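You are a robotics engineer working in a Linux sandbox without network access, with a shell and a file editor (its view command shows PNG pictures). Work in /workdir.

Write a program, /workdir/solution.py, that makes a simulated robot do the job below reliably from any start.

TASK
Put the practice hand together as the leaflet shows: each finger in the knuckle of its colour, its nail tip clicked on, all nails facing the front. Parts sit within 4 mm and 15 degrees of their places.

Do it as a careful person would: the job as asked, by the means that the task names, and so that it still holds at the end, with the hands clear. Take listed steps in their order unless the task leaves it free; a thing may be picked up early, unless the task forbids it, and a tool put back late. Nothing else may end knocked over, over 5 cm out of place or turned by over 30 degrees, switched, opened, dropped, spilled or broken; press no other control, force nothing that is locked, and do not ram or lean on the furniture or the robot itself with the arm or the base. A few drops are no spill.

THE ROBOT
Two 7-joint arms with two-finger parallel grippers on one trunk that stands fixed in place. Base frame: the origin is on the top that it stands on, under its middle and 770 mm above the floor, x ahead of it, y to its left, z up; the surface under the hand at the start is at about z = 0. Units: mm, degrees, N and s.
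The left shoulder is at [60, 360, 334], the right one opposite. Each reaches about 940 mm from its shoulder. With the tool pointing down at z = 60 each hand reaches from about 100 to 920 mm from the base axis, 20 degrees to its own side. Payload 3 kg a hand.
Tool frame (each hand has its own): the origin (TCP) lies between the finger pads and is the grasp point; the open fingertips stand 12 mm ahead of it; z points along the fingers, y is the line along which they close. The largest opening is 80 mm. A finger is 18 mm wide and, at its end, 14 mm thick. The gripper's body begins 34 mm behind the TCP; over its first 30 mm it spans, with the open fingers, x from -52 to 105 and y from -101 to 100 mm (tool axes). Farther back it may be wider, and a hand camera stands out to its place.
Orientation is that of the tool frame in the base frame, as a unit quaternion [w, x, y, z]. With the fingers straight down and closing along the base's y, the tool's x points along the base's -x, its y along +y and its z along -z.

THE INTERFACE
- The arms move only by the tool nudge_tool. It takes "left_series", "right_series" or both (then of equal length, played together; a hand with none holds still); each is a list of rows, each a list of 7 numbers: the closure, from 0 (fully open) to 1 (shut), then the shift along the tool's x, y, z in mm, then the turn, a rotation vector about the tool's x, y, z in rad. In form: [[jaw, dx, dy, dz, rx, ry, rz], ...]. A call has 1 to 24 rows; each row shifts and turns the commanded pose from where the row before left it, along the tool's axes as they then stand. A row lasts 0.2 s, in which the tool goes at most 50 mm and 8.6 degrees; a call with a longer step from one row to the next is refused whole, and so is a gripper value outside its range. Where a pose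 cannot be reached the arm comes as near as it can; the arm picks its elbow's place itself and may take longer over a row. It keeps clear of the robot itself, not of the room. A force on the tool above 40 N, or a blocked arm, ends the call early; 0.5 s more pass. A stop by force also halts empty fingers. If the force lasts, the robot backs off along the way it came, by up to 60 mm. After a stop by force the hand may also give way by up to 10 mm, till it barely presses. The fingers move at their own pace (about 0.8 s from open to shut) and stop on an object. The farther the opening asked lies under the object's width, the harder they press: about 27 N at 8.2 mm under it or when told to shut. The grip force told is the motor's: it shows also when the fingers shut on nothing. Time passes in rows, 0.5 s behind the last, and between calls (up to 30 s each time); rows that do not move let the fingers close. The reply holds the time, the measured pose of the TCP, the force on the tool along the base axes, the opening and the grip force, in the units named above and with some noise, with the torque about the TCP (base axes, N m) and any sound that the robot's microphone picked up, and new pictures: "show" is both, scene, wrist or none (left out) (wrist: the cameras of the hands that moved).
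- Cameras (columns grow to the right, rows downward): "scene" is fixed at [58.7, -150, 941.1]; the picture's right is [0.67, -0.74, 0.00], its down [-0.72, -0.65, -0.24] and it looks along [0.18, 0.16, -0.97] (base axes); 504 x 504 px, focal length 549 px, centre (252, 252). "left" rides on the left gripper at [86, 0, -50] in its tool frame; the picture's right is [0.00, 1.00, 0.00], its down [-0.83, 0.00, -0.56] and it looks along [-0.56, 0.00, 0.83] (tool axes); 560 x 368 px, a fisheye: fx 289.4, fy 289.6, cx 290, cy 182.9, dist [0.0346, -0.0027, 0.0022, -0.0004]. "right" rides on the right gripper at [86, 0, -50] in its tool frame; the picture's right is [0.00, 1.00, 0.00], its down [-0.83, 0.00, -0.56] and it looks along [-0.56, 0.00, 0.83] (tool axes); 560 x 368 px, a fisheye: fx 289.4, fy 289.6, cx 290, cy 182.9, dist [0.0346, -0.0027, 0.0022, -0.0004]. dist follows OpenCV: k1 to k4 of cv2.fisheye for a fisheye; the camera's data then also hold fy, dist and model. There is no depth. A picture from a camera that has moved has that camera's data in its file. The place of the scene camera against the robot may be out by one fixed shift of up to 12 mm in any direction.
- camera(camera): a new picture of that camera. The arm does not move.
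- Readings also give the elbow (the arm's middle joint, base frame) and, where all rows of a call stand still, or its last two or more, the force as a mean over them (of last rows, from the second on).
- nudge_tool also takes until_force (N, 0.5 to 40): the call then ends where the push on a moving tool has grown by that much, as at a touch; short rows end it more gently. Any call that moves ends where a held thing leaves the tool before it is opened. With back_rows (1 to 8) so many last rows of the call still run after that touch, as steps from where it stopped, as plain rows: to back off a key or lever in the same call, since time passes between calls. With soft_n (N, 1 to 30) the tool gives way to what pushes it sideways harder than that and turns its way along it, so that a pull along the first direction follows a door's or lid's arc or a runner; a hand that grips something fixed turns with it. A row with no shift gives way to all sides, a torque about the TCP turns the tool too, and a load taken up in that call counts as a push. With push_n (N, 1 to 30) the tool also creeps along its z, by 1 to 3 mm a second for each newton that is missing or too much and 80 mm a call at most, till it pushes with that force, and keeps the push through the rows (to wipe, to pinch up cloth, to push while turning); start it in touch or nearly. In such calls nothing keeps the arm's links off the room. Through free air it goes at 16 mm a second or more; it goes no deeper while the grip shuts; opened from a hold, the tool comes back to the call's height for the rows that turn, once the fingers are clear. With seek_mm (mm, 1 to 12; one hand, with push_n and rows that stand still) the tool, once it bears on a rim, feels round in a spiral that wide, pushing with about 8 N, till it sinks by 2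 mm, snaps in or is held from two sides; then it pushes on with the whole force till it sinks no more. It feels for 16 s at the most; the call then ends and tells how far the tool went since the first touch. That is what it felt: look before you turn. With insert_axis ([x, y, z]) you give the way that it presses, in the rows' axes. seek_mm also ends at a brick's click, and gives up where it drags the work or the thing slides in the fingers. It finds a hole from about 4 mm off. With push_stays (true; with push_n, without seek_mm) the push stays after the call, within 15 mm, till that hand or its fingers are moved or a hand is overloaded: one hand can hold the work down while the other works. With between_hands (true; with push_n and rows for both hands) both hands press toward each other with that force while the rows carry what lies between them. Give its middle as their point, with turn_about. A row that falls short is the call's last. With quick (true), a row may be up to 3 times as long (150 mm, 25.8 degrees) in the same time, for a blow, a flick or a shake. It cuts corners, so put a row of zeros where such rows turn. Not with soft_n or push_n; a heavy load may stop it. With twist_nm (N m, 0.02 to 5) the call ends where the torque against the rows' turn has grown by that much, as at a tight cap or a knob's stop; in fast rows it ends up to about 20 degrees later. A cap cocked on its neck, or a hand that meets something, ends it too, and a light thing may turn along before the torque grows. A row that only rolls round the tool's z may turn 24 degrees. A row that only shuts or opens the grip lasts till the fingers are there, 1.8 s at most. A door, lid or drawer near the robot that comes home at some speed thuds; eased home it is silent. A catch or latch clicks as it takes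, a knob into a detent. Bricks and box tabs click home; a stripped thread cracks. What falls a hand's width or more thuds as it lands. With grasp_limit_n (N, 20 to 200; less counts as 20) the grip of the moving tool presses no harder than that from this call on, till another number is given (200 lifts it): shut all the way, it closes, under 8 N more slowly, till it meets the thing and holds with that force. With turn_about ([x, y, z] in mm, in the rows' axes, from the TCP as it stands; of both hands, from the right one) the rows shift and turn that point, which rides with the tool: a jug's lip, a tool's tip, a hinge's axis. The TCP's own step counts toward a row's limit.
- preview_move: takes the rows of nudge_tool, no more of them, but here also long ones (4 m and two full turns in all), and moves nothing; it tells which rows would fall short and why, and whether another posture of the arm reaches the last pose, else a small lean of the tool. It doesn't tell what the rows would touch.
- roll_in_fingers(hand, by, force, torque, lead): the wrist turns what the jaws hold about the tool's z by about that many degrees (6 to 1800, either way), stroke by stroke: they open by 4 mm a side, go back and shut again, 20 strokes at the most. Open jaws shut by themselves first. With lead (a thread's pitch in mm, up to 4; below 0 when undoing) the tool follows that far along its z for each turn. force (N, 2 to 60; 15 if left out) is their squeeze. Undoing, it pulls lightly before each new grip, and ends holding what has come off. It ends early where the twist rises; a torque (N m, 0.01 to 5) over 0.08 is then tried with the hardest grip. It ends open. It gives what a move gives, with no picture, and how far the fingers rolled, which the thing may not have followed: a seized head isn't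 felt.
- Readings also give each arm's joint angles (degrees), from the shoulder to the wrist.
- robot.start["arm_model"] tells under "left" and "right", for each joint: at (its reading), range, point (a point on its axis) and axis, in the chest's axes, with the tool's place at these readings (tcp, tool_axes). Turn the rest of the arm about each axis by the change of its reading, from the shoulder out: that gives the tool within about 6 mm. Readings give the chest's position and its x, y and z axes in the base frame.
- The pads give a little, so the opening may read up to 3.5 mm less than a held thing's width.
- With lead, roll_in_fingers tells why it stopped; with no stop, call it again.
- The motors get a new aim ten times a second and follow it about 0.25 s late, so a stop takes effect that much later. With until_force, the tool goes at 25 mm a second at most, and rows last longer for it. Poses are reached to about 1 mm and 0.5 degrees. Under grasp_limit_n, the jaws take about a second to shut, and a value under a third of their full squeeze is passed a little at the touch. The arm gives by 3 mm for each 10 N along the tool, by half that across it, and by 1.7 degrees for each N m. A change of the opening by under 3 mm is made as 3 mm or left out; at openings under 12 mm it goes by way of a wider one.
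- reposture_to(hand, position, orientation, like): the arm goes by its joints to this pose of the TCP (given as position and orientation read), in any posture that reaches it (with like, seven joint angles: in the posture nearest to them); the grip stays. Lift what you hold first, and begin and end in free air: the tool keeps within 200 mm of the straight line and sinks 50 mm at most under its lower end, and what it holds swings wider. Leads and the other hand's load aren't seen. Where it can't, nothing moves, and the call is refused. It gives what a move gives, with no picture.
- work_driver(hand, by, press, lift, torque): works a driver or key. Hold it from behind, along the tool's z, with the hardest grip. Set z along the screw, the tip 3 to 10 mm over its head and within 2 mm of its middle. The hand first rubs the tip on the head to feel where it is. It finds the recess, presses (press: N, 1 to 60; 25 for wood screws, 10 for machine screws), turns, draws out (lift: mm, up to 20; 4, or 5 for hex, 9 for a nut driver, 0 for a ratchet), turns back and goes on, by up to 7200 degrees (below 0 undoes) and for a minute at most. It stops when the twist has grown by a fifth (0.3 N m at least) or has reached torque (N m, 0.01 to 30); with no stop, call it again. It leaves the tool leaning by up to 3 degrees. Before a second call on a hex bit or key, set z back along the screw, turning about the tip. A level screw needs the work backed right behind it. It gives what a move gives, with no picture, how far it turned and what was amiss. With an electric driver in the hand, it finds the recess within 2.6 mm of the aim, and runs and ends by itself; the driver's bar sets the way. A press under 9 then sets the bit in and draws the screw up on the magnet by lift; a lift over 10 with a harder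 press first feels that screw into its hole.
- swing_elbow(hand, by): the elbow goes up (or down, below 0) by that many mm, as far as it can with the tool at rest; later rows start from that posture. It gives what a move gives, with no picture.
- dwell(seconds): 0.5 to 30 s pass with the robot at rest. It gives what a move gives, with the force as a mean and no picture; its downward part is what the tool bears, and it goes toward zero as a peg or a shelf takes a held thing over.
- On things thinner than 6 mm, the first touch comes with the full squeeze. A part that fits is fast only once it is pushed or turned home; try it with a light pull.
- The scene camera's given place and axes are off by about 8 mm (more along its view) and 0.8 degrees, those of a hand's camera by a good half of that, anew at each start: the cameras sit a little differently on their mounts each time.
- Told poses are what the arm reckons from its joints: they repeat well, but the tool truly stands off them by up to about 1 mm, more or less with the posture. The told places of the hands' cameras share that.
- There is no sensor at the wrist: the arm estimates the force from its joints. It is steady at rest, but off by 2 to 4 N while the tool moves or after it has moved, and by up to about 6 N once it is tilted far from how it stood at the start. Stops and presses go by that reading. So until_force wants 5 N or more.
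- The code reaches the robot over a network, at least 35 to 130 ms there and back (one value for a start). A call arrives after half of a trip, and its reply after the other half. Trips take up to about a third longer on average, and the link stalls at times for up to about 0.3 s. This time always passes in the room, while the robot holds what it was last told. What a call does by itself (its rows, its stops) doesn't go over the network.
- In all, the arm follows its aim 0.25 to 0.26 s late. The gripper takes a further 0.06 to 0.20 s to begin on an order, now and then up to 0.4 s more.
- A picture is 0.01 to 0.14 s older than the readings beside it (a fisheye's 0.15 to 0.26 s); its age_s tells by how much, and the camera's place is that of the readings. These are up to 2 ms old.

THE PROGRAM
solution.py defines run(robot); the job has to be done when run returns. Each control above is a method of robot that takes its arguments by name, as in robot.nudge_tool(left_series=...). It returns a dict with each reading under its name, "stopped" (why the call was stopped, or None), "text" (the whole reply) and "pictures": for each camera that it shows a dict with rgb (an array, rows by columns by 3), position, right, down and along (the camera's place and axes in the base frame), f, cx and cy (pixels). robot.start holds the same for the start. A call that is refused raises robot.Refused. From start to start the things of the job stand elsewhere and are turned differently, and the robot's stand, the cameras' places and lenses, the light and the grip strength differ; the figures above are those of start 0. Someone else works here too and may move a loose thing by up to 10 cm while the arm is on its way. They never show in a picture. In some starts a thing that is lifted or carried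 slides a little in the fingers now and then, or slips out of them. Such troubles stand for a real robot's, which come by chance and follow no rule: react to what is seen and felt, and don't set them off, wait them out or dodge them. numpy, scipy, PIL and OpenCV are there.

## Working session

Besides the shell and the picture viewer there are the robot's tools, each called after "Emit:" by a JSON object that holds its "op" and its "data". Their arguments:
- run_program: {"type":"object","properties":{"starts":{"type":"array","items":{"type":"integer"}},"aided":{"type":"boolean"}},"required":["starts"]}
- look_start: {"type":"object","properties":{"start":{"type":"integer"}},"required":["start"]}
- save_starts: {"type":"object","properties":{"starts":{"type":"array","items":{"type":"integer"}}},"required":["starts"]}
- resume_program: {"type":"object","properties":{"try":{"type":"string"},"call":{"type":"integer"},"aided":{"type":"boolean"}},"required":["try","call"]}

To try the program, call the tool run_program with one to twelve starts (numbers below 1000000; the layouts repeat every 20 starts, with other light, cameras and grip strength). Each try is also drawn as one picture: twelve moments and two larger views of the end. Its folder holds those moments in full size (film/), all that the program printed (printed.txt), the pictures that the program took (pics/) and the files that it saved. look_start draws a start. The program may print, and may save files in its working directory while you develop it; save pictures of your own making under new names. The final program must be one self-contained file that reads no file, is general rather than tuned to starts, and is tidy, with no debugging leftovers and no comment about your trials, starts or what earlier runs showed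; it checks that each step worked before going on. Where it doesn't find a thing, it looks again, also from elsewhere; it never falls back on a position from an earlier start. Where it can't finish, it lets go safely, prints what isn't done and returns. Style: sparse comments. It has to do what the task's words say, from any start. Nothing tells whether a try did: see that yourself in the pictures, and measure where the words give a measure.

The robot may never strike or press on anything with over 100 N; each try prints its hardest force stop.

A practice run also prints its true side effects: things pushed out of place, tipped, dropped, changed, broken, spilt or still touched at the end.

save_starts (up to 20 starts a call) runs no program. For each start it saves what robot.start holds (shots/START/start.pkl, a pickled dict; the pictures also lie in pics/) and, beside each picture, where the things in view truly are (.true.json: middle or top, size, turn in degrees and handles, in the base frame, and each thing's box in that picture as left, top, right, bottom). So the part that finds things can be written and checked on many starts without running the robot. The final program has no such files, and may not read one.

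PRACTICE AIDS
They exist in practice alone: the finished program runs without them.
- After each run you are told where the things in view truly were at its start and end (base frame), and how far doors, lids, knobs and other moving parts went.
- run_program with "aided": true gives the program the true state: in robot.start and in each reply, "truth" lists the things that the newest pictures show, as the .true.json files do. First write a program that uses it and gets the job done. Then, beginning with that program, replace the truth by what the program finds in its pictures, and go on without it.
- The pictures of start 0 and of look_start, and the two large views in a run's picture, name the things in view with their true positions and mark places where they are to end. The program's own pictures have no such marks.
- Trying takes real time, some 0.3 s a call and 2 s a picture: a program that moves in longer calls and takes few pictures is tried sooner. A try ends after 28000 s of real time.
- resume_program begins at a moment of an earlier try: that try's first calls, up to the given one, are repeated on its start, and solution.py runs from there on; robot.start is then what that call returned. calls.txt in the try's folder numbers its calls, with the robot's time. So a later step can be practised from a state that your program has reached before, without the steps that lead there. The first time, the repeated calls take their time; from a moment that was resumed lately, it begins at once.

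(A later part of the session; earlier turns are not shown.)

View /workdir/runs/002_start6/pics/000_scene.png

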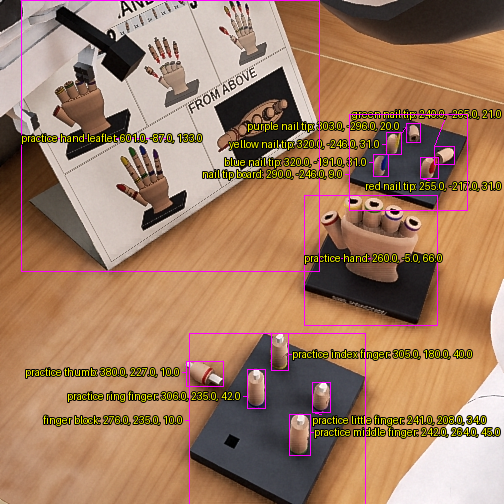

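```bash
cd /workdir; mkdir -p dev; cat > dev/base.py <<'EOF'
import numpy as np, cv2, pickle
from scipy.spatial.transform import Rotation as Rot

def unit(v):
    v=np.asarray(v,float); return v/np.linalg.norm(v)
def quat2R(q): return Rot.from_quat([q[1],q[2],q[3],q[0]]).as_matrix()
def Rz(a): return Rot.from_euler('z',a,degrees=True).as_matrix()
def Ry(a): return Rot.from_euler('y',a,degrees=True).as_matrix()
def Rx(a): return Rot.from_euler('x',a,degrees=True).as_matrix()
DOWN=np.diag([-1.,1,-1])
CAM_P=np.array([86.,0,-50]); CAM_A=unit([-0.5611,0,0.8278])
class Arm:
    def __init__(s,robot,side):
        s.r=robot; s.side=side; s.jaw=0.; s.read(robot.start); s.p=s.mp.copy(); s.R=s.mR.copy()
    def read(s,o):
        s.o=o; s.mp=np.array(o[s.side+'_position'],float); s.mR=quat2R(o[s.side+'_orientation'])
    def rows(s,p,R,step=40,rs=7.5):
        rv=Rot.from_matrix(s.R.T@R).as_rotvec()
        n=int(max(1,np.ceil(np.linalg.norm(p-s.p)/step),np.ceil(np.degrees(np.linalg.norm(rv))/rs)))
        out=[];Rc=s.R.copy(); d=(p-s.p)/n
        for i in range(n):
            out.append([s.jaw,*map(float,Rc.T@d),*map(float,rv/n)]); Rc=Rc@Rot.from_rotvec(rv/n).as_matrix()
        return out
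    def go(s,p,R=None,step=40,**kw):
        p=np.array(p,float); R=s.R if R is None else R
        rows=s.rows(p,R,step)
        for i in range(0,len(rows),24):
            o=s.r.nudge_tool(**{s.side+'_series':rows[i:i+24]},**kw); s.read(o)
            if o['stopped']: print('STOP',o['text']); break
        s.p=p; s.R=R
        print(s.side,'go',p.round(1),'err',(s.mp-p).round(1),np.degrees(Rot.from_matrix(R.T@s.mR).as_rotvec()).round(2),o[s.side+'_joint angles'])
        return o
    def look(s,target,dist,yaw=0,pitch=0):
        R=Rz(yaw)@DOWN@Ry(pitch)
        p=np.array(target,float)-R@(CAM_P+CAM_A*dist)
        s.go(p,R)
        return s.r.camera(camera=s.side)
EOF
cat > dev/e1.py <<'EOF'
def run(robot):
    L=Arm(robot,'left'); R=Arm(robot,'right')
    T={t['name']:t for t in robot.start['truth']}
    print(robot.start.keys())
    log=[]
    def snap(o):
        log.append(o)
    c=lambda n:np.array(T[n]['centre'])
    L.go([420,200,300])
    R.go([400,-250,300])
    o=R.r.camera(camera='right'); print(o['text']); print(o.keys())
    snap(R.look([560,-120,120],260,0,-25))
    snap(R.look([540,-200,70],200,0,-20))
    R.go([380,-250,300],DOWN)
    b=c('nail tip board')
    snap(R.look(b+[0,0,15],260,0,25))
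    snap(R.look(b+[0,0,15],180,0,0))
    snap(R.look(b+[-30,0,15],150,0,-10))
    snap(R.look(b+[-30,0,15],150,60,-10))
    snap(R.look(b+[-30,0,15],150,-60,-10))
    R.go([380,-300,300],DOWN)
    b=c('finger block')
    snap(L.look(b+[0,0,40],260,0,25))
    snap(L.look(b+[0,0,40],180,0,0))
    snap(L.look(b+[-30,0,50],150,0,-10))
    snap(L.look(b+[0,0,70],150,0,30))
    snap(L.look(b+[0,0,50],170,-70,-10))
    L.go([380,200,300],DOWN)
    b=c('practice hand')
    snap(L.look(b+[0,0,65],180,0,30))
    snap(L.look(b+[0,0,65],140,0,10))
    snap(L.look(b+[0,0,55],160,0,-15))
    L.go([380,200,300],DOWN)
    pickle.dump(log,open('log.pkl','wb'))
EOF
cat dev/base.py dev/e1.py > solution.py
```

```text
(no output)
```

Emit:
{"op": "run_program", "data": {"starts": [0], "aided": true}}

```text
start 0: the program ran to its end; ended at 34 s after 37 calls; force stops 2, the hardest at 57 N; side effects: none; picture: runs/003_start0/film.png
truly, at the start (base frame, mm): practice hand middle [256.0, 20.0, 66.0], turned -91.0 degrees; practice thumb middle [354.0, 272.0, 29.0], turned -91.0 degrees; practice index finger middle [329.0, 164.0, 40.0], turned -123.0 degrees; practice middle finger middle [284.0, 260.0, 45.0], turned -95.0 degrees; practice ring finger middle [341.0, 218.0, 42.0], turned -78.0 degrees; practice little finger middle [272.0, 205.0, 34.0], turned -113.0 degrees; red nail tip middle [249.0, -212.0, 31.0], turned -118.0 degrees; yellow nail tip middle [287.0, -240.0, 20.0], turned 167.0 degrees; green nail tip middle [245.0, -278.0, 21.0], turned -127.0 degrees; blue nail tip middle [318.0, -201.0, 31.0], turned -111.0 degrees; purple nail tip middle [293.0, -308.0, 31.0], turned -89.0 degrees; practice hand leaflet middle [597.0, -126.0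, 133.0], turned -103.0 degrees; nail tip board middle [277.0, -248.0, 9.0], turned -103.0 degrees; finger block middle [312.0, 225.0, 10.0], turned -103.0 degrees
truly, at the end (base frame, mm): practice hand middle [205.0, 5.0, 66.0], turned -74.0 degrees; practice thumb middle [354.0, 272.0, 29.0], turned -91.0 degrees; practice index finger middle [329.0, 164.0, 40.0], turned -123.0 degrees; practice middle finger middle [284.0, 260.0, 45.0], turned -95.0 degrees; practice ring finger middle [341.0, 218.0, 42.0], turned -78.0 degrees; practice little finger middle [272.0, 205.0, 34.0], turned -113.0 degrees; red nail tip middle [249.0, -212.0, 31.0], turned -118.0 degrees; yellow nail tip middle [287.0, -240.0, 20.0], turned 167.0 degrees; green nail tip middle [245.0, -278.0, 21.0], turned -127.0 degrees; blue nail tip middle [318.0, -201.0, 31.0], turned -111.0 degrees; purple nail tip middle [293.0, -308.0, 31.0], turned -89.0 degrees; finger block middle [312.0, 225.0, 10.0], turned -103.0 degrees; nail tip board middle [277.0, -248.0, 9.0], turned -103.0 degrees; practice hand leaflet middle [597.0, -126.0, 133.0], turned -103.0 degrees; hair roller middle [350.0, -754.0, 133.0], turned -180.0 degrees; hair roller middle [300.0, -754.0, 133.0], turned -180.0 degrees
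 [ -67.3   32.5 -128.4] [-2.98 -2.52 -2.98] [-32.1, -89.8, 80.4, 169.4, 78.6, 88.1, -18.7]
STOP clock: 29.0
left_position: [260.2, 106.7, 109.0]
left_orientation: [-0.164, -0.029, 0.986, 0.024]
left_force: [0.6, 0.2, 1.3]
left_ft_torque: [-0.07, 0.07, -0.24]
left_opening: 80.0
left_finger_force: 0.1
left_joint angles: [-36.2, -59.0, 91.1, 153.8, 71.9, 80.7, -1.5]
left_elbow: [-110.9, 133.1, 495.0]
right_position: [398.2, -376.5, 316.8]
right_orientation: [-0.136, 0.363, 0.92, -0.054]
right_force: [0.1, 1.1, -1.0]
right_ft_torque: [-0.18, 0.05, -0.13]
right_opening: 80.0
right_finger_force: 0.1
right_joint angles: [-61.4, -42.8, 51.8, 142.9, 25.7, 85.2, 13.6]
right_elbow: [32.1, -173.0, 600.0]
left joints allow a turn about the tool's z of: [230.0, 0.0]
chest position: [0.1, -0.2, 334.0]
chest axes: [[1.0, 0.0, 0.0], [0.0, 1.0, 0.0], [0.0, 0.0, 1.0]]
stops so far: 1, the hardest at 40 N
stopped in row 6 (left hand): the force on the tool passed its limit at 40 N (the readings are from after the stop); the commanded pose is now the measured one
left go [292.5  20.  224.2] err [ -32.3   86.7 -115.2] [ -1.8  -11.11  -3.93] [-36.2, -59.0, 91.1, 153.8, 71.9, 80.7, -1.5]
STOP clock: 30.1
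left_position: [259.3, 107.5, 106.1]
left_orientation: [-0.097, -0.03, 0.995, 0.009]
left_force: [0.4, -0.7, 0.3]
left_ft_torque: [0.07, 0.04, -0.02]
left_opening: 80.0
left_finger_force: 0.0
left_joint angles: [-29.3, -57.8, 90.6, 158.2, 75.9, 71.3, 0.3]
left_elbow: [-132.9, 156.9, 500.9]
right_position: [397.9, -376.2, 316.7]
right_orientation: [-0.136, 0.363, 0.92, -0.054]
right_force: [0.0, 0.5, -1.2]
right_ft_torque: [-0.15, 0.02, -0.14]
right_opening: 80.0
right_finger_force: 0.1
right_joint angles: [-61.3, -42.9, 51.8, 143.0, 25.8, 85.2, 13.6]
right_elbow: [32.1, -173.0, 600.0]
left joints allow a turn about the tool's z of: [230.0, -90.0]
chest position: [0.1, -0.2, 334.0]
chest axes: [[1.0, 0.0, 0.0], [0.0, 1.0, 0.0], [0.0, 0.0, 1.0]]
stops so far: 2, the hardest at 57 N
stopped in row 3 (left hand): the force on the tool passed its limit at 57 N (the readings are from after the stop); the commanded pose is now the measured one
left go [274.8  20.  194.6] err [-15.5  87.5 -88.5] [-0.73  1.14 -3.51] [-29.3, -57.8, 90.6, 158.2, 75.9, 71.3, 0.3]
left go [231.   20.  199.7] err [-14.2  84.3 -86.4] [-2.37  1.09 -3.04] [1.9, -69.6, 96.1, 168.7, 85.0, 56.0, 20.5]
left go [380. 200. 300.] err [-23.1  89.3 -84. ] [-1.49  1.03 -3.21] [-42.0, -60.3, 62.6, 164.6, 54.3, 68.6, -23.4]
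```

```bash
cd /workdir; ls runs/003_start0 runs/003_start0/pics; cat runs/003_start0/calls.txt | head -50; grep -v "^\(left\|right\)_\|^chest" runs/003_start0/printed.txt | head -70
```

```text
runs/003_start0:
calls.txt
film
film.png
log.pkl
pics
printed.txt
solution.py

runs/003_start0/pics:
000_left.json
000_left.png
000_right.json
000_right.png
000_scene.json
000_scene.png
003_right.json
003_right.png
005_right.json
005_right.png
008_right.json
008_right.png
011_right.json
011_right.png
013_right.json
013_right.png
016_right.json
016_right.png
018_right.json
018_right.png
020_right.json
020_right.png
024_left.json
024_left.png
027_left.json
027_left.png
029_left.json
029_left.png
031_left.json
031_left.png
033_left.json
033_left.png
037_left.json
037_left.png
039_left.json
039_left.png
041_left.json
041_left.png
1 1.7 s nudge_tool
2 2.7 s nudge_tool
3 2.7 s camera
4 4.1 s nudge_tool
5 4.1 s camera
6 5.3 s nudge_tool
7 5.3 s camera
8 7.0 s nudge_tool
9 8.3 s nudge_tool
10 8.3 s camera
11 10.2 s nudge_tool
12 10.3 s camera
13 11.1 s nudge_tool
14 11.1 s camera
15 12.2 s nudge_tool
16 12.3 s camera
17 16.0 s nudge_tool
18 16.1 s camera
19 18.5 s nudge_tool
20 19.9 s nudge_tool
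21 19.9 s camera
22 23.1 s nudge_tool
23 23.2 s camera
24 24.2 s nudge_tool
25 24.2 s camera
26 25.0 s nudge_tool
27 25.0 s camera
28 26.2 s nudge_tool
29 26.2 s camera
30 27.4 s nudge_tool
31 29.0 s nudge_tool
32 29.1 s camera
33 30.1 s nudge_tool
34 30.1 s camera
35 31.5 s nudge_tool
36 31.5 s camera
37 33.6 s nudge_tool
dict_keys(['stopped', 'text', 'clock', 'left_position', 'left_orientation', 'left_force', 'left_ft_torque', 'left_opening', 'left_finger_force', 'left_joint angles', 'left_elbow', 'right_position', 'right_orientation', 'right_force', 'right_ft_torque', 'right_opening', 'right_finger_force', 'right_joint angles', 'right_elbow', 'chest position', 'chest axes', 'truth', 'pictures', 'arm_model'])
left go [420. 200. 300.] err [-0.6  0.5 -1. ] [ 0.23 -0.11  0.  ] [22.9, -24.9, 1.0, 149.5, 0.6, 55.3, 23.5]
right go [ 400. -250.  300.] err [-0.3  0.2  0.4] [0.23 0.   0.  ] [7.5, -32.7, 10.4, 154.8, 6.4, 57.6, 12.8]
taken
dict_keys(['stopped', 'text', 'taken', 'truth', 'pictures'])
right go [ 435.9 -120.   244.4] err [-0.7  0.   0.8] [0.36 0.04 0.04] [-2.2, -20.5, 38.9, 158.3, -7.8, 17.9, 44.2]
right go [ 475.8 -200.   169.6] err [-0.4 -0.7 -0.3] [-0.23 -0.04  0.04] [-22.5, -4.5, 41.0, 158.1, -27.2, 6.9, 45.3]
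right go [ 380. -250.  300.] err [-0.4  0.2  0.2] [-0.11 -0.11  0.11] [3.7, -37.5, 15.0, 157.6, 10.7, 59.2, 10.3]
right go [ 292.6 -248.   199. ] err [-1.3  0.   0.9] [-0.22 -0.18 -0.05] [6.5, -25.9, 14.7, 163.2, 15.6, 66.7, 9.2]
right go [ 262. -248.  123.] err [ 9.   0.3 22.9] [0.11 7.57 0.11] [-28.3, -71.0, 76.3, 173.6, 71.4, 79.6, -21.0]
right go [ 235.9 -248.    97.4] err [32.9 -0.1 46.9] [ 0.25 16.77  0.21] [-29.7, -83.6, 81.1, 173.7, 77.6, 90.7, -23.2]
right go [ 241.5 -257.6   97.4] err [29.4  7.3 46.5] [-3.23 13.45 43.87] [-34.2, -96.5, 84.3, 173.7, 84.2, 104.9, -44.5]
right go [ 241.5 -238.4   97.4] err [41.7  2.  42.6] [24.17  2.29 39.58] [-41.8, -69.8, 84.0, 161.3, 61.3, 87.0, 82.7]
right go [ 380. -300.  300.] err [ 19.  -77.   17.3] [ 6.35 16.12 42.6 ] [-61.5, -42.8, 51.9, 142.8, 25.7, 85.2, 13.5]
left go [327.6 225.  225. ] err [-0.9 -1.  -0.3] [ 0.   -0.04  0.  ] [24.5, -20.4, -2.7, 155.0, 8.7, 68.8, 17.3]
left go [297. 225. 149.] err [-0.6  0.  -0.3] [ 0.    0.34 -0.23] [-24.7, -62.2, 75.7, 172.3, 71.8, 64.6, -16.2]
left go [270.9 225.  133.4] err [19.1 -0.9 11. ] [-0.25  7.25 -0.21] [-24.6, -97.6, 88.5, 173.7, 90.0, 95.0, -18.0]
left go [350.7 225.  143.3] err [-52.2  -1.3   1. ] [ -0.08 -28.74  -0.14] [-32.2, -94.2, 86.1, 170.0, 86.3, 96.0, -22.1]
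left go [303.5 248.5 147.7] err [ -9.5 -21.8  -6. ] [ -9.43   6.88 -58.02] [-23.8, -96.2, 89.8, 173.7, 90.1, 91.6, -28.9]
left go [380. 200. 300.] err [ -67.3   32.5 -128.4] [-2.98 -2.52 -2.98] [-32.1, -89.8, 80.4, 169.4, 78.6, 88.1, -18.7]
STOP clock: 29.0
left joints allow a turn about the tool's z of: [230.0, 0.0]
stops so far: 1, the hardest at 40 N
stopped in row 6 (left hand): the force on the tool passed its limit at 40 N (the readings are from after the stop); the commanded pose is now the measured one
left go [292.5  20.  224.2] err [ -32.3   86.7 -115.2] [ -1.8  -11.11  -3.93] [-36.2, -59.0, 91.1, 153.8, 71.9, 80.7, -1.5]
STOP clock: 30.1
left joints allow a turn about the tool's z of: [230.0, -90.0]
stops so far: 2, the hardest at 57 N
stopped in row 3 (left hand): the force on the tool passed its limit at 57 N (the readings are from after the stop); the commanded pose is now the measured one
left go [274.8  20.  194.6] err [-15.5  87.5 -88.5] [-0.73  1.14 -3.51] [-29.3, -57.8, 90.6, 158.2, 75.9, 71.3, 0.3]
left go [231.   20.  199.7] err [-14.2  84.3 -86.4] [-2.37  1.09 -3.04] [1.9, -69.6, 96.1, 168.7, 85.0, 56.0, 20.5]
left go [380. 200. 300.] err [-23.1  89.3 -84. ] [-1.49  1.03 -3.21] [-42.0, -60.3, 62.6, 164.6, 54.3, 68.6, -23.4]
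```

View /workdir/runs/003_start0/film.png

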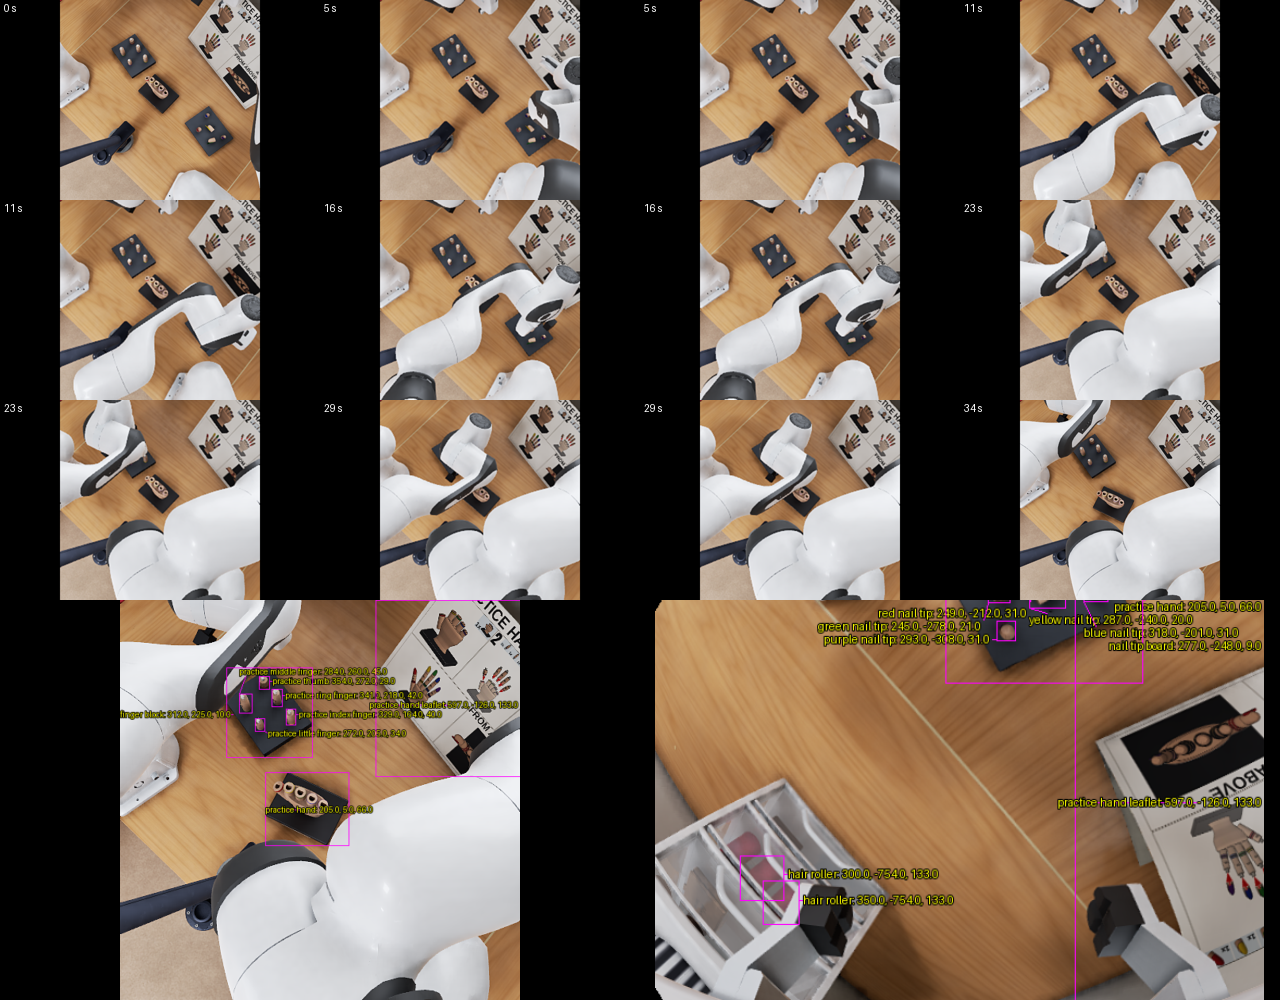

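```bash
cd /workdir; cat > dev/mont.py <<'EOF'
import sys, cv2, numpy as np
def mont(ims, out, cols=2, scale=1.0, rot=False):
    ims=[cv2.imread(i) if isinstance(i,str) else i for i in ims]
    if rot: ims=[i[::-1,::-1] for i in ims]
    ims=[cv2.resize(i,None,fx=scale,fy=scale,interpolation=cv2.INTER_CUBIC) for i in ims]
    h=max(i.shape[0] for i in ims); w=max(i.shape[1] for i in ims)
    rows=(len(ims)+cols-1)//cols
    W=np.zeros((rows*h,cols*w,3),np.uint8)
    for k,i in enumerate(ims):
        W[(k//cols)*h:(k//cols)*h+i.shape[0],(k%cols)*w:(k%cols)*w+i.shape[1]]=i
    cv2.imwrite(out,W)
if __name__=='__main__':
    mont(sys.argv[5:],sys.argv[1],int(sys.argv[2]),float(sys.argv[3]),int(sys.argv[4]))
EOF
P=runs/003_start0/pics; python3 dev/mont.py v/a.png 2 1.7 1 $P/005_right.png $P/008_right.png $P/013_right.png $P/016_right.png;  python3 dev/mont.py v/b.png 2 1.7 1 $P/027_left.png $P/029_left.png $P/033_left.png $P/041_left.png
```

```text
(no output)
```

View /workdir/v/a.png

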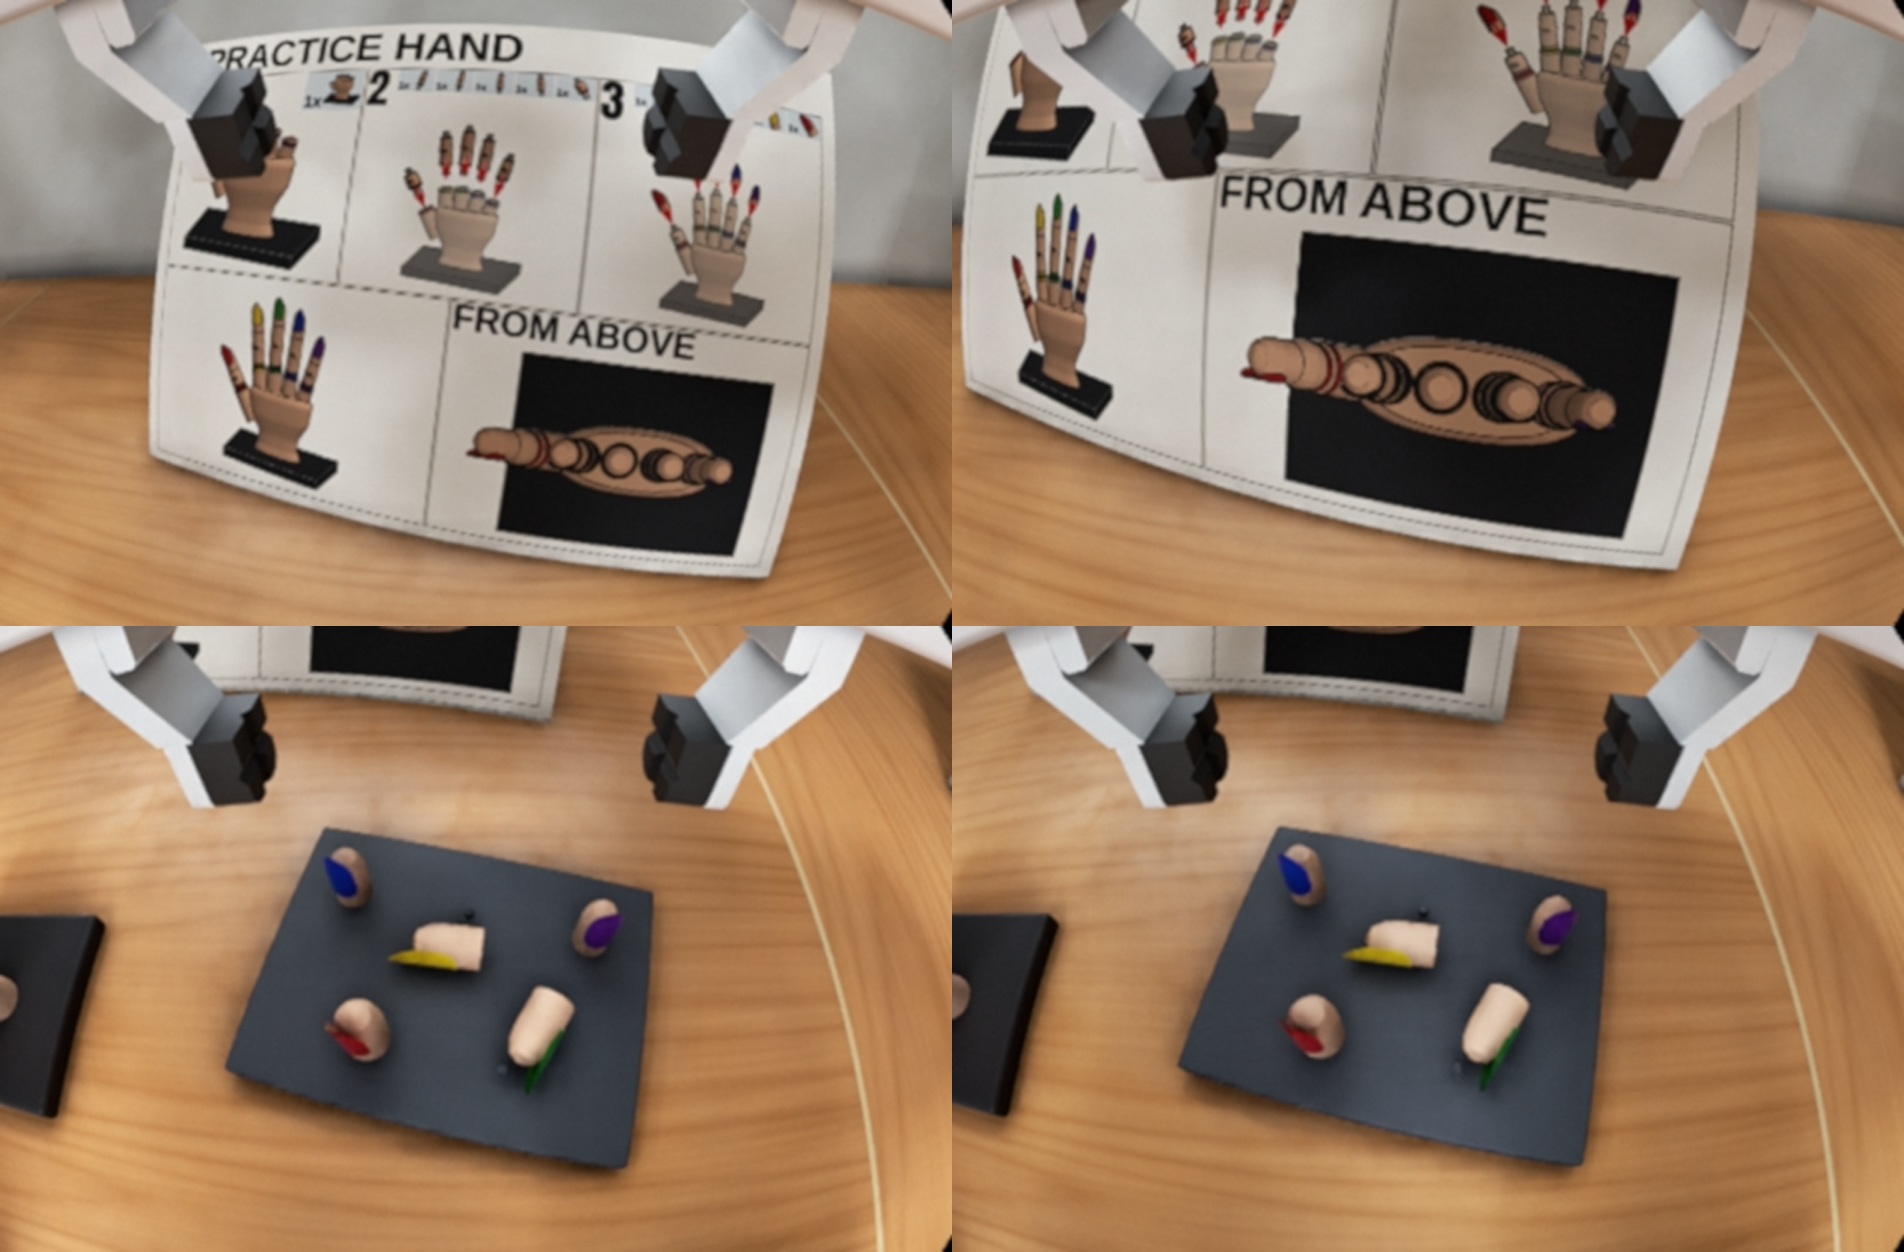

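View /workdir/v/b.png

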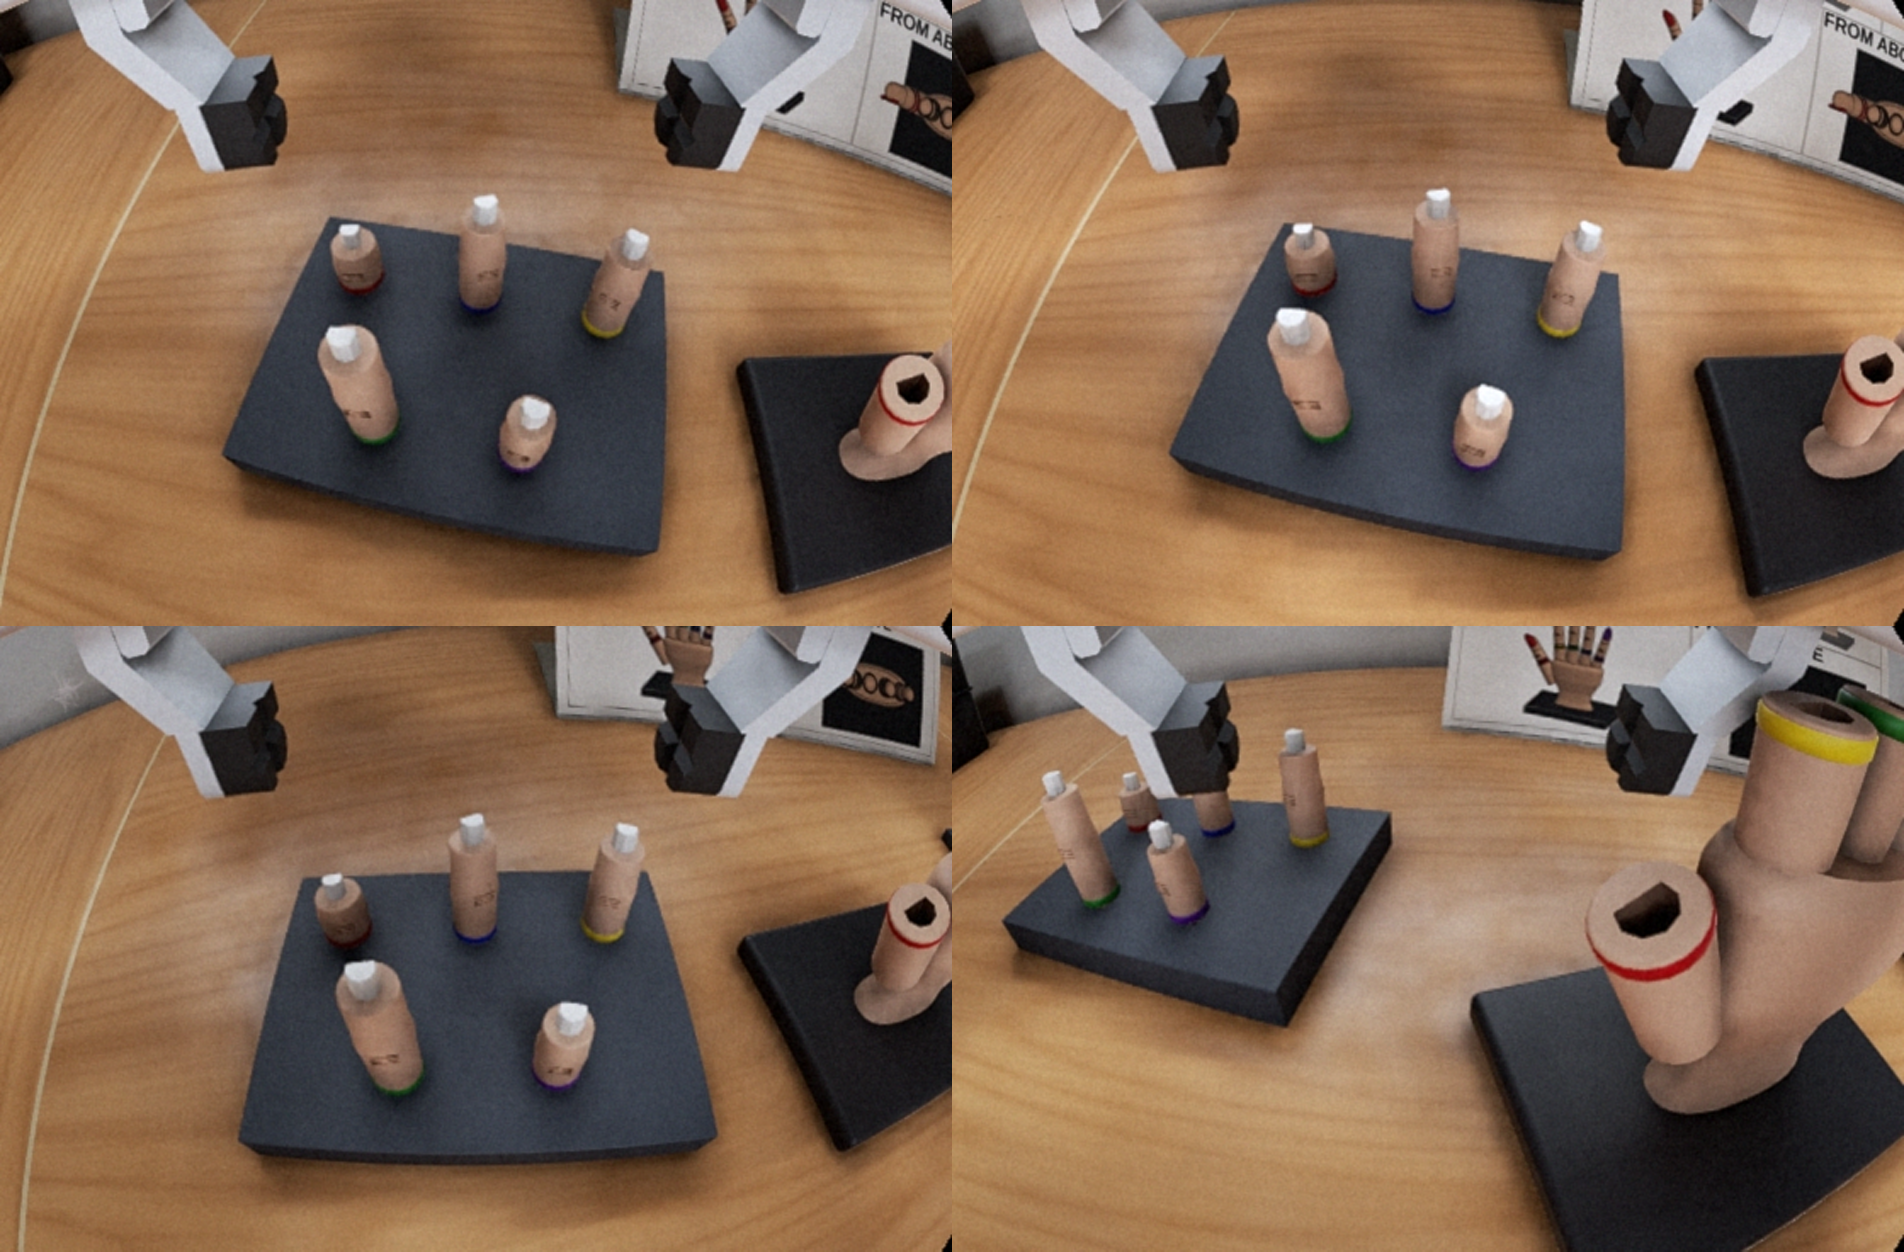

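```bash
cd /workdir
cat > dev/base.py <<'EOF'
import numpy as np, cv2, pickle, time
from scipy.spatial.transform import Rotation as Rot

def unit(v):
    v=np.asarray(v,float); return v/np.linalg.norm(v)
def quat2R(q): return Rot.from_quat([q[1],q[2],q[3],q[0]]).as_matrix()
def R2quat(R):
    x,y,z,w=Rot.from_matrix(R).as_quat(); return [float(w),float(x),float(y),float(z)]
def rotv(v): return cv2.Rodrigues(np.asarray(v,float))[0]
def vrot(R): return Rot.from_matrix(R).as_rotvec()
def Rz(a): return rotv([0,0,np.radians(a)])
def Ry(a): return rotv([0,np.radians(a),0])
def Rx(a): return rotv([np.radians(a),0,0])
DOWN=np.diag([-1.,1,-1])
CAM_P=np.array([86.,0,-50]); CAM_A=unit([-0.5611,0,0.8278])
class Chain:
    def __init__(s,start,side):
        m=start['arm_model'][side]; A=np.array(start['chest axes']).T; o=np.array(start['chest position'])
        s.q0=np.radians(m['at']); s.lim=np.radians(m['range'])
        s.pt=np.array(m['point'])@A.T+o; s.ax=np.array([unit(a) for a in m['axis']])@A.T
        s.tcp=A@m['tcp']+o; s.R0=A@np.array(m['tool_axes']).T
    def fk(s,q):
        R=np.eye(3); t=np.zeros(3); P=[];A=[]
        for i in range(7):
            P.append(R@s.pt[i]+t); A.append(R@s.ax[i])
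            Ri=rotv(s.ax[i]*(q[i]-s.q0[i])); t=t+R@(s.pt[i]-Ri@s.pt[i]); R=R@Ri
        return R@s.tcp+t,R@s.R0,np.array(P),np.array(A)
    def ik(s,p,R,q,pref=None,it=60):
        q=q.copy()
        for k in range(it):
            pp,RR,P,A=s.fk(q)
            e=np.r_[(p-pp)/300,vrot(R@RR.T)]
            J=np.vstack([np.cross(A,pp-P).T/300,A.T])
            Ji=J.T@np.linalg.inv(J@J.T+1e-4*np.eye(6))
            d=Ji@e
            if pref is not None and k<it-10:
                d+=(np.eye(7)-Ji@J)@((pref-q)*np.array([.1,.1,1,.1,.3,.1,0])*.3)
            elif np.linalg.norm(e)<1e-4: break
            d*=min(1,.3/np.abs(d).max())
            q=np.clip(q+d,s.lim[:,0]+.05,s.lim[:,1]-.05)
        return q,np.linalg.norm(e)<3e-3
class Arm:
    def __init__(s,robot,side):
        s.r=robot; s.side=side; s.jaw=0.; s.read(robot.start); s.p=s.mp.copy(); s.R=s.mR.copy(); s.ch=Chain(robot.start,side)
    def read(s,o):
        s.o=o; s.mp=np.array(o[s.side+'_position'],float); s.mR=quat2R(o[s.side+'_orientation']); s.q=np.radians(o[s.side+'_joint angles'])
    def rows(s,p,R,step=40,rs=7.5):
        rv=vrot(s.R.T@R)
        n=int(max(1,np.ceil(np.linalg.norm(p-s.p)/step),np.ceil(np.degrees(np.linalg.norm(rv))/rs)))
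        out=[];Rc=s.R.copy(); d=(p-s.p)/n
        for i in range(n):
            out.append([s.jaw,*map(float,Rc.T@d),*map(float,rv/n)]); Rc=Rc@rotv(rv/n)
        return out
    def extra(s,o):
        return ' | '.join(l for l in o['text'].split('\n') if not l.startswith(('left_','right_','chest','clock')))
    def go(s,p,R=None,step=40,still=1,**kw):
        p=np.array(p,float); R=s.R if R is None else R
        rows=s.rows(p,R,step)+[[s.jaw,0,0,0,0,0,0]]*still
        for i in range(0,len(rows),24):
            o=s.r.nudge_tool(**{s.side+'_series':rows[i:i+24]},**kw); s.read(o)
            if o['stopped']: break
        s.p=p; s.R=R
        print(o['clock'],s.side,'go',p.round(1),'err',(s.mp-p).round(1),np.degrees(vrot(R.T@s.mR)).round(2),o[s.side+'_joint angles'],o[s.side+'_force'],s.extra(o))
        if 'now the measured' in o['text'] or np.linalg.norm(s.mp-p)>8: s.p=s.mp.copy(); s.R=s.mR.copy()
        return o
    def solve(s,p,R):
        best=None
        d=p-s.ch.pt[0]; a=np.arctan2(d[1],d[0])*np.sign(s.ch.ax[0][2])
        for j7 in (-2.5,-1,0.5,1.8):
            pref=np.array([a,0,0,2.,0,1.2,j7])
            q,ok=s.ch.ik(p,R,pref,pref)
            if ok:
                c=np.abs(q-s.q).max()
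                if best is None or c<best[0]: best=(c,q)
        return None if best is None else best[1]
    def jump(s,p,R):
        p=np.array(p,float); q=s.solve(p,R)
        if q is None: print('no ik',p); return None
        try:
            o=s.r.reposture_to(hand=s.side,position=p.tolist(),orientation=R2quat(R),like=np.degrees(q).tolist())
        except s.r.Refused as e:
            print('refused',e); return None
        s.read(o); s.p=p; s.R=R
        print(o['clock'],s.side,'jump',p.round(1),'err',(s.mp-p).round(1),np.degrees(vrot(R.T@s.mR)).round(2),o[s.side+'_joint angles'],np.degrees(q).round(1),s.extra(o))
        return o
    def shot(s):
        o=s.r.camera(camera=s.side); pic=o['pictures'][s.side]
        LOG.append(dict(side=s.side,pic=pic,p=s.mp.copy(),R=s.mR.copy(),q=s.q.copy(),opening=s.o[s.side+'_opening'],truth=o.get('truth')))
        return pic
    def view(s,target,dist,yaw=0,pitch=0,roll=0):
        R=Rz(yaw)@DOWN@Ry(pitch)@Rx(roll)
        return np.array(target,float)-R@(CAM_P+CAM_A*dist),R
    def look(s,*a):
        p,R=s.view(*a); s.go(p,R,still=2); return s.shot()
LOG=[]
EOF
cat > dev/e2.py <<'EOF'
def run(robot):
    L=Arm(robot,'left'); R=Arm(robot,'right')
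    T={t['name']:t for t in robot.start['truth']}
    c=lambda n:np.array(T[n]['centre'])
    L.go(L.p+[0,0,120]); R.go(R.p+[0,0,100])
    L.jump([300,520,520],Rz(30)@DOWN)
    R.jump([350,0,350],DOWN)
    for k in range(3):
        o=robot.dwell(seconds=0.5); print(o['right_position'],o['right_orientation'])
    print(robot.preview_move(right_series=[[0,0,0,100,0,0,0],[0,-800,0,0,0,0,0]]))
    h=c('practice hand'); top=np.array([h[0],h[1],120])
    for yaw in (0,45,90,135,160,90,0,-45,-90):
        R.look(top,160,yaw,15)
    R.look(top,130,-90,0)
    R.look(top-[0,0,10],170,-90,-25)
    R.look(top,130,0,10)
    R.look(top-[0,0,10],170,0,-30)
    R.look(top,130,45,10)
    R.look(top,130,90,10)
    R.look(top+[0,50,-20],150,90,30)
    R.look(top,150,90,30)
    R.go([330,100,280],Rz(90)@DOWN)
    b=c('finger block')+[0,0,40]
    for yaw,pi,d in ((90,10,150),(135,10,150),(180,10,150),(90,25,190),(45,0,150),(0,0,140),(0,-20,170),(-45,10,150),(-90,10,150)):
        R.look(b,d,yaw,pi)
    R.go([330,100,320],Rz(0)@DOWN)
    R.jump([300,-520,520],Rz(-30)@DOWN)
    L.jump([350,0,350],DOWN)
    L.go([330,-200,280],DOWN)
    b=c('nail tip board')+[0,0,15]
    for yaw,pi,d in ((0,10,160),(-45,0,135),(-90,0,135),(-135,0,135),(-180,0,135),(-90,25,170),(0,-15,140),(45,0,135),(90,0,135)):
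        L.look(b,d,yaw,pi)
    L.go([330,-100,320],Rz(0)@DOWN)
    pickle.dump(LOG,open('log.pkl','wb'))
EOF
cat dev/base.py dev/e2.py > solution.py
```

```text
(no output)
```

Emit:
{"op": "run_program", "data": {"starts": [0], "aided": true}}

```text
start 0: the program ran to its end; ended at 112 s after 84 calls; force stops 0; side effects: none; picture: runs/004_start0/film.png
truly, at the start (base frame, mm): practice hand middle [256.0, 20.0, 66.0], turned -91.0 degrees; practice thumb middle [354.0, 272.0, 29.0], turned -91.0 degrees; practice index finger middle [329.0, 164.0, 40.0], turned -123.0 degrees; practice middle finger middle [284.0, 260.0, 45.0], turned -95.0 degrees; practice ring finger middle [341.0, 218.0, 42.0], turned -78.0 degrees; practice little finger middle [272.0, 205.0, 34.0], turned -113.0 degrees; red nail tip middle [249.0, -212.0, 31.0], turned -118.0 degrees; yellow nail tip middle [287.0, -240.0, 20.0], turned 167.0 degrees; green nail tip middle [245.0, -278.0, 21.0], turned -127.0 degrees; blue nail tip middle [318.0, -201.0, 31.0], turned -111.0 degrees; purple nail tip middle [293.0, -308.0, 31.0], turned -89.0 degrees; practice hand leaflet middle [597.0, -126.0, 133.0], turned -103.0 degrees; nail tip board middle [277.0, -248.0, 9.0], turned -103.0 degrees; finger block middle [312.0, 225.0, 10.0], turned -103.0 degrees
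truly, at the end (base frame, mm): practice hand middle [256.0, 20.0, 66.0], turned -91.0 degrees; practice index finger middle [329.0, 164.0, 40.0], turned -123.0 degrees; practice middle finger middle [284.0, 260.0, 45.0], turned -95.0 degrees; practice ring finger middle [341.0, 218.0, 42.0], turned -78.0 degrees; practice little finger middle [272.0, 205.0, 34.0], turned -113.0 degrees; red nail tip middle [249.0, -212.0, 31.0], turned -118.0 degrees; yellow nail tip middle [287.0, -240.0, 20.0], turned 167.0 degrees; green nail tip middle [245.0, -278.0, 21.0], turned -127.0 degrees; blue nail tip middle [318.0, -201.0, 31.0], turned -111.0 degrees; purple nail tip middle [293.0, -308.0, 31.0], turned -89.0 degrees; practice hand leaflet middle [597.0, -126.0, 133.0], turned -103.0 degrees; nail tip board middle [277.0, -248.0, 9.0], turned -103.0 degrees
   62.6  51.1] 
86.2 left go [ 330. -200.  280.] err [ 0.   0.1 -0.6] [-0.11  0.11  0.23] [57.0, 15.5, 7.9, 106.1, -2.4, 58.7, 65.7] [-1.6, 0.0, -0.2] left joints allow a turn about the tool's z of: [300.0, -50.0]
88.2 left go [ 287.6 -248.   105.8] err [-0.2  0.1 -0.3] [0.  0.1 0. ] [57.4, 36.7, 11.4, 100.9, 3.4, 47.0, 64.5] [2.1, 0.3, 1.8] left joints allow a turn about the tool's z of: [310.0, -70.0]
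90.6 left go [ 284.3 -255.3   85.7] err [0.  0.1 0.2] [ 0.11 -0.04 -0.08] [57.1, 38.4, 13.9, 102.7, -13.2, 40.4, 33.3] [0.7, -1.3, 1.1] left joints allow a turn about the tool's z of: [270.0, -90.0]
93.0 left go [ 277.  -258.3   85.7] err [ 0.2  0.1 -0.6] [0.16 0.16 0.16] [51.3, 40.0, 21.1, 101.8, -20.0, 42.2, -7.3] [1.9, -1.1, 0.6] left joints allow a turn about the tool's z of: [220.0, -120.0]
95.2 left go [ 269.7 -255.3   85.7] err [ 0.2  0.2 -0.2] [ 0.17  0.19 -0.28] [44.4, 41.6, 29.2, 102.6, -28.1, 43.6, -46.3] [0.4, -1.7, 0.3] left joints allow a turn about the tool's z of: [180.0, -150.0]
97.4 left go [ 266.7 -248.    85.7] err [-0.   0.1  0.1] [0.   0.   0.11] [37.1, 43.5, 37.2, 104.1, -36.1, 44.8, -86.8] [1.3, 1.0, 0.4] left joints allow a turn about the tool's z of: [130.0, -220.0]
101.0 left go [ 277.  -277.8  110.2] err [-3.2 10.8 -8.8] [-6.93 -6.75 30.5 ] [27.9, 77.3, 75.4, 80.3, -75.1, 95.4, -16.6] [0.7, -0.2, -0.6] left hand out of reach, approached as far as the arm can: row 9 (row 9: the arm would meet the other arm; short by 2.0 mm and 4.0 degrees) | left joints allow a turn about the tool's z of: [190.0, -30.0]
105.4 left go [ 267.1 -248.    89.6] err [-0.6 -0.3  0.6] [0.04 0.07 0.34] [17.5, 68.0, 70.4, 103.4, -85.8, 73.5, 117.9] [0.2, 0.5, 0.6] left joints allow a turn about the tool's z of: [320.0, 0.0]
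108.0 left go [ 284.3 -240.7   85.7] err [-0.9 -0.5  0.5] [-0.26  0.02  0.08] [62.6, 35.8, 7.4, 106.0, -6.8, 38.8, 118.8] [0.8, -0.5, 0.2] left joints allow a turn about the tool's z of: [360.0, -10.0]
109.2 left go [ 277.  -237.7   85.7] err [ 4.5 -3.2  1.1] [-0.16  0.16 31.69] [84.0, 36.5, -15.1, 106.2, 14.4, 39.1, 118.9] [0.7, 0.3, 0.1] left hand out of reach, approached as far as the arm can: row 3 (row 3: the arm would meet the other arm; short by 1.0 mm and 6.0 degrees) | left joints allow a turn about the tool's z of: [360.0, 0.0]
112.3 left go [ 330. -100.  320.] err [ 69.9 -51.4  -0.5] [ 0.    0.46 32.05] [66.9, 12.4, -11.4, 104.4, 3.0, 63.8, 22.4] [0.6, 0.3, -0.6] left joints allow a turn about the tool's z of: [230.0, -100.0]
```

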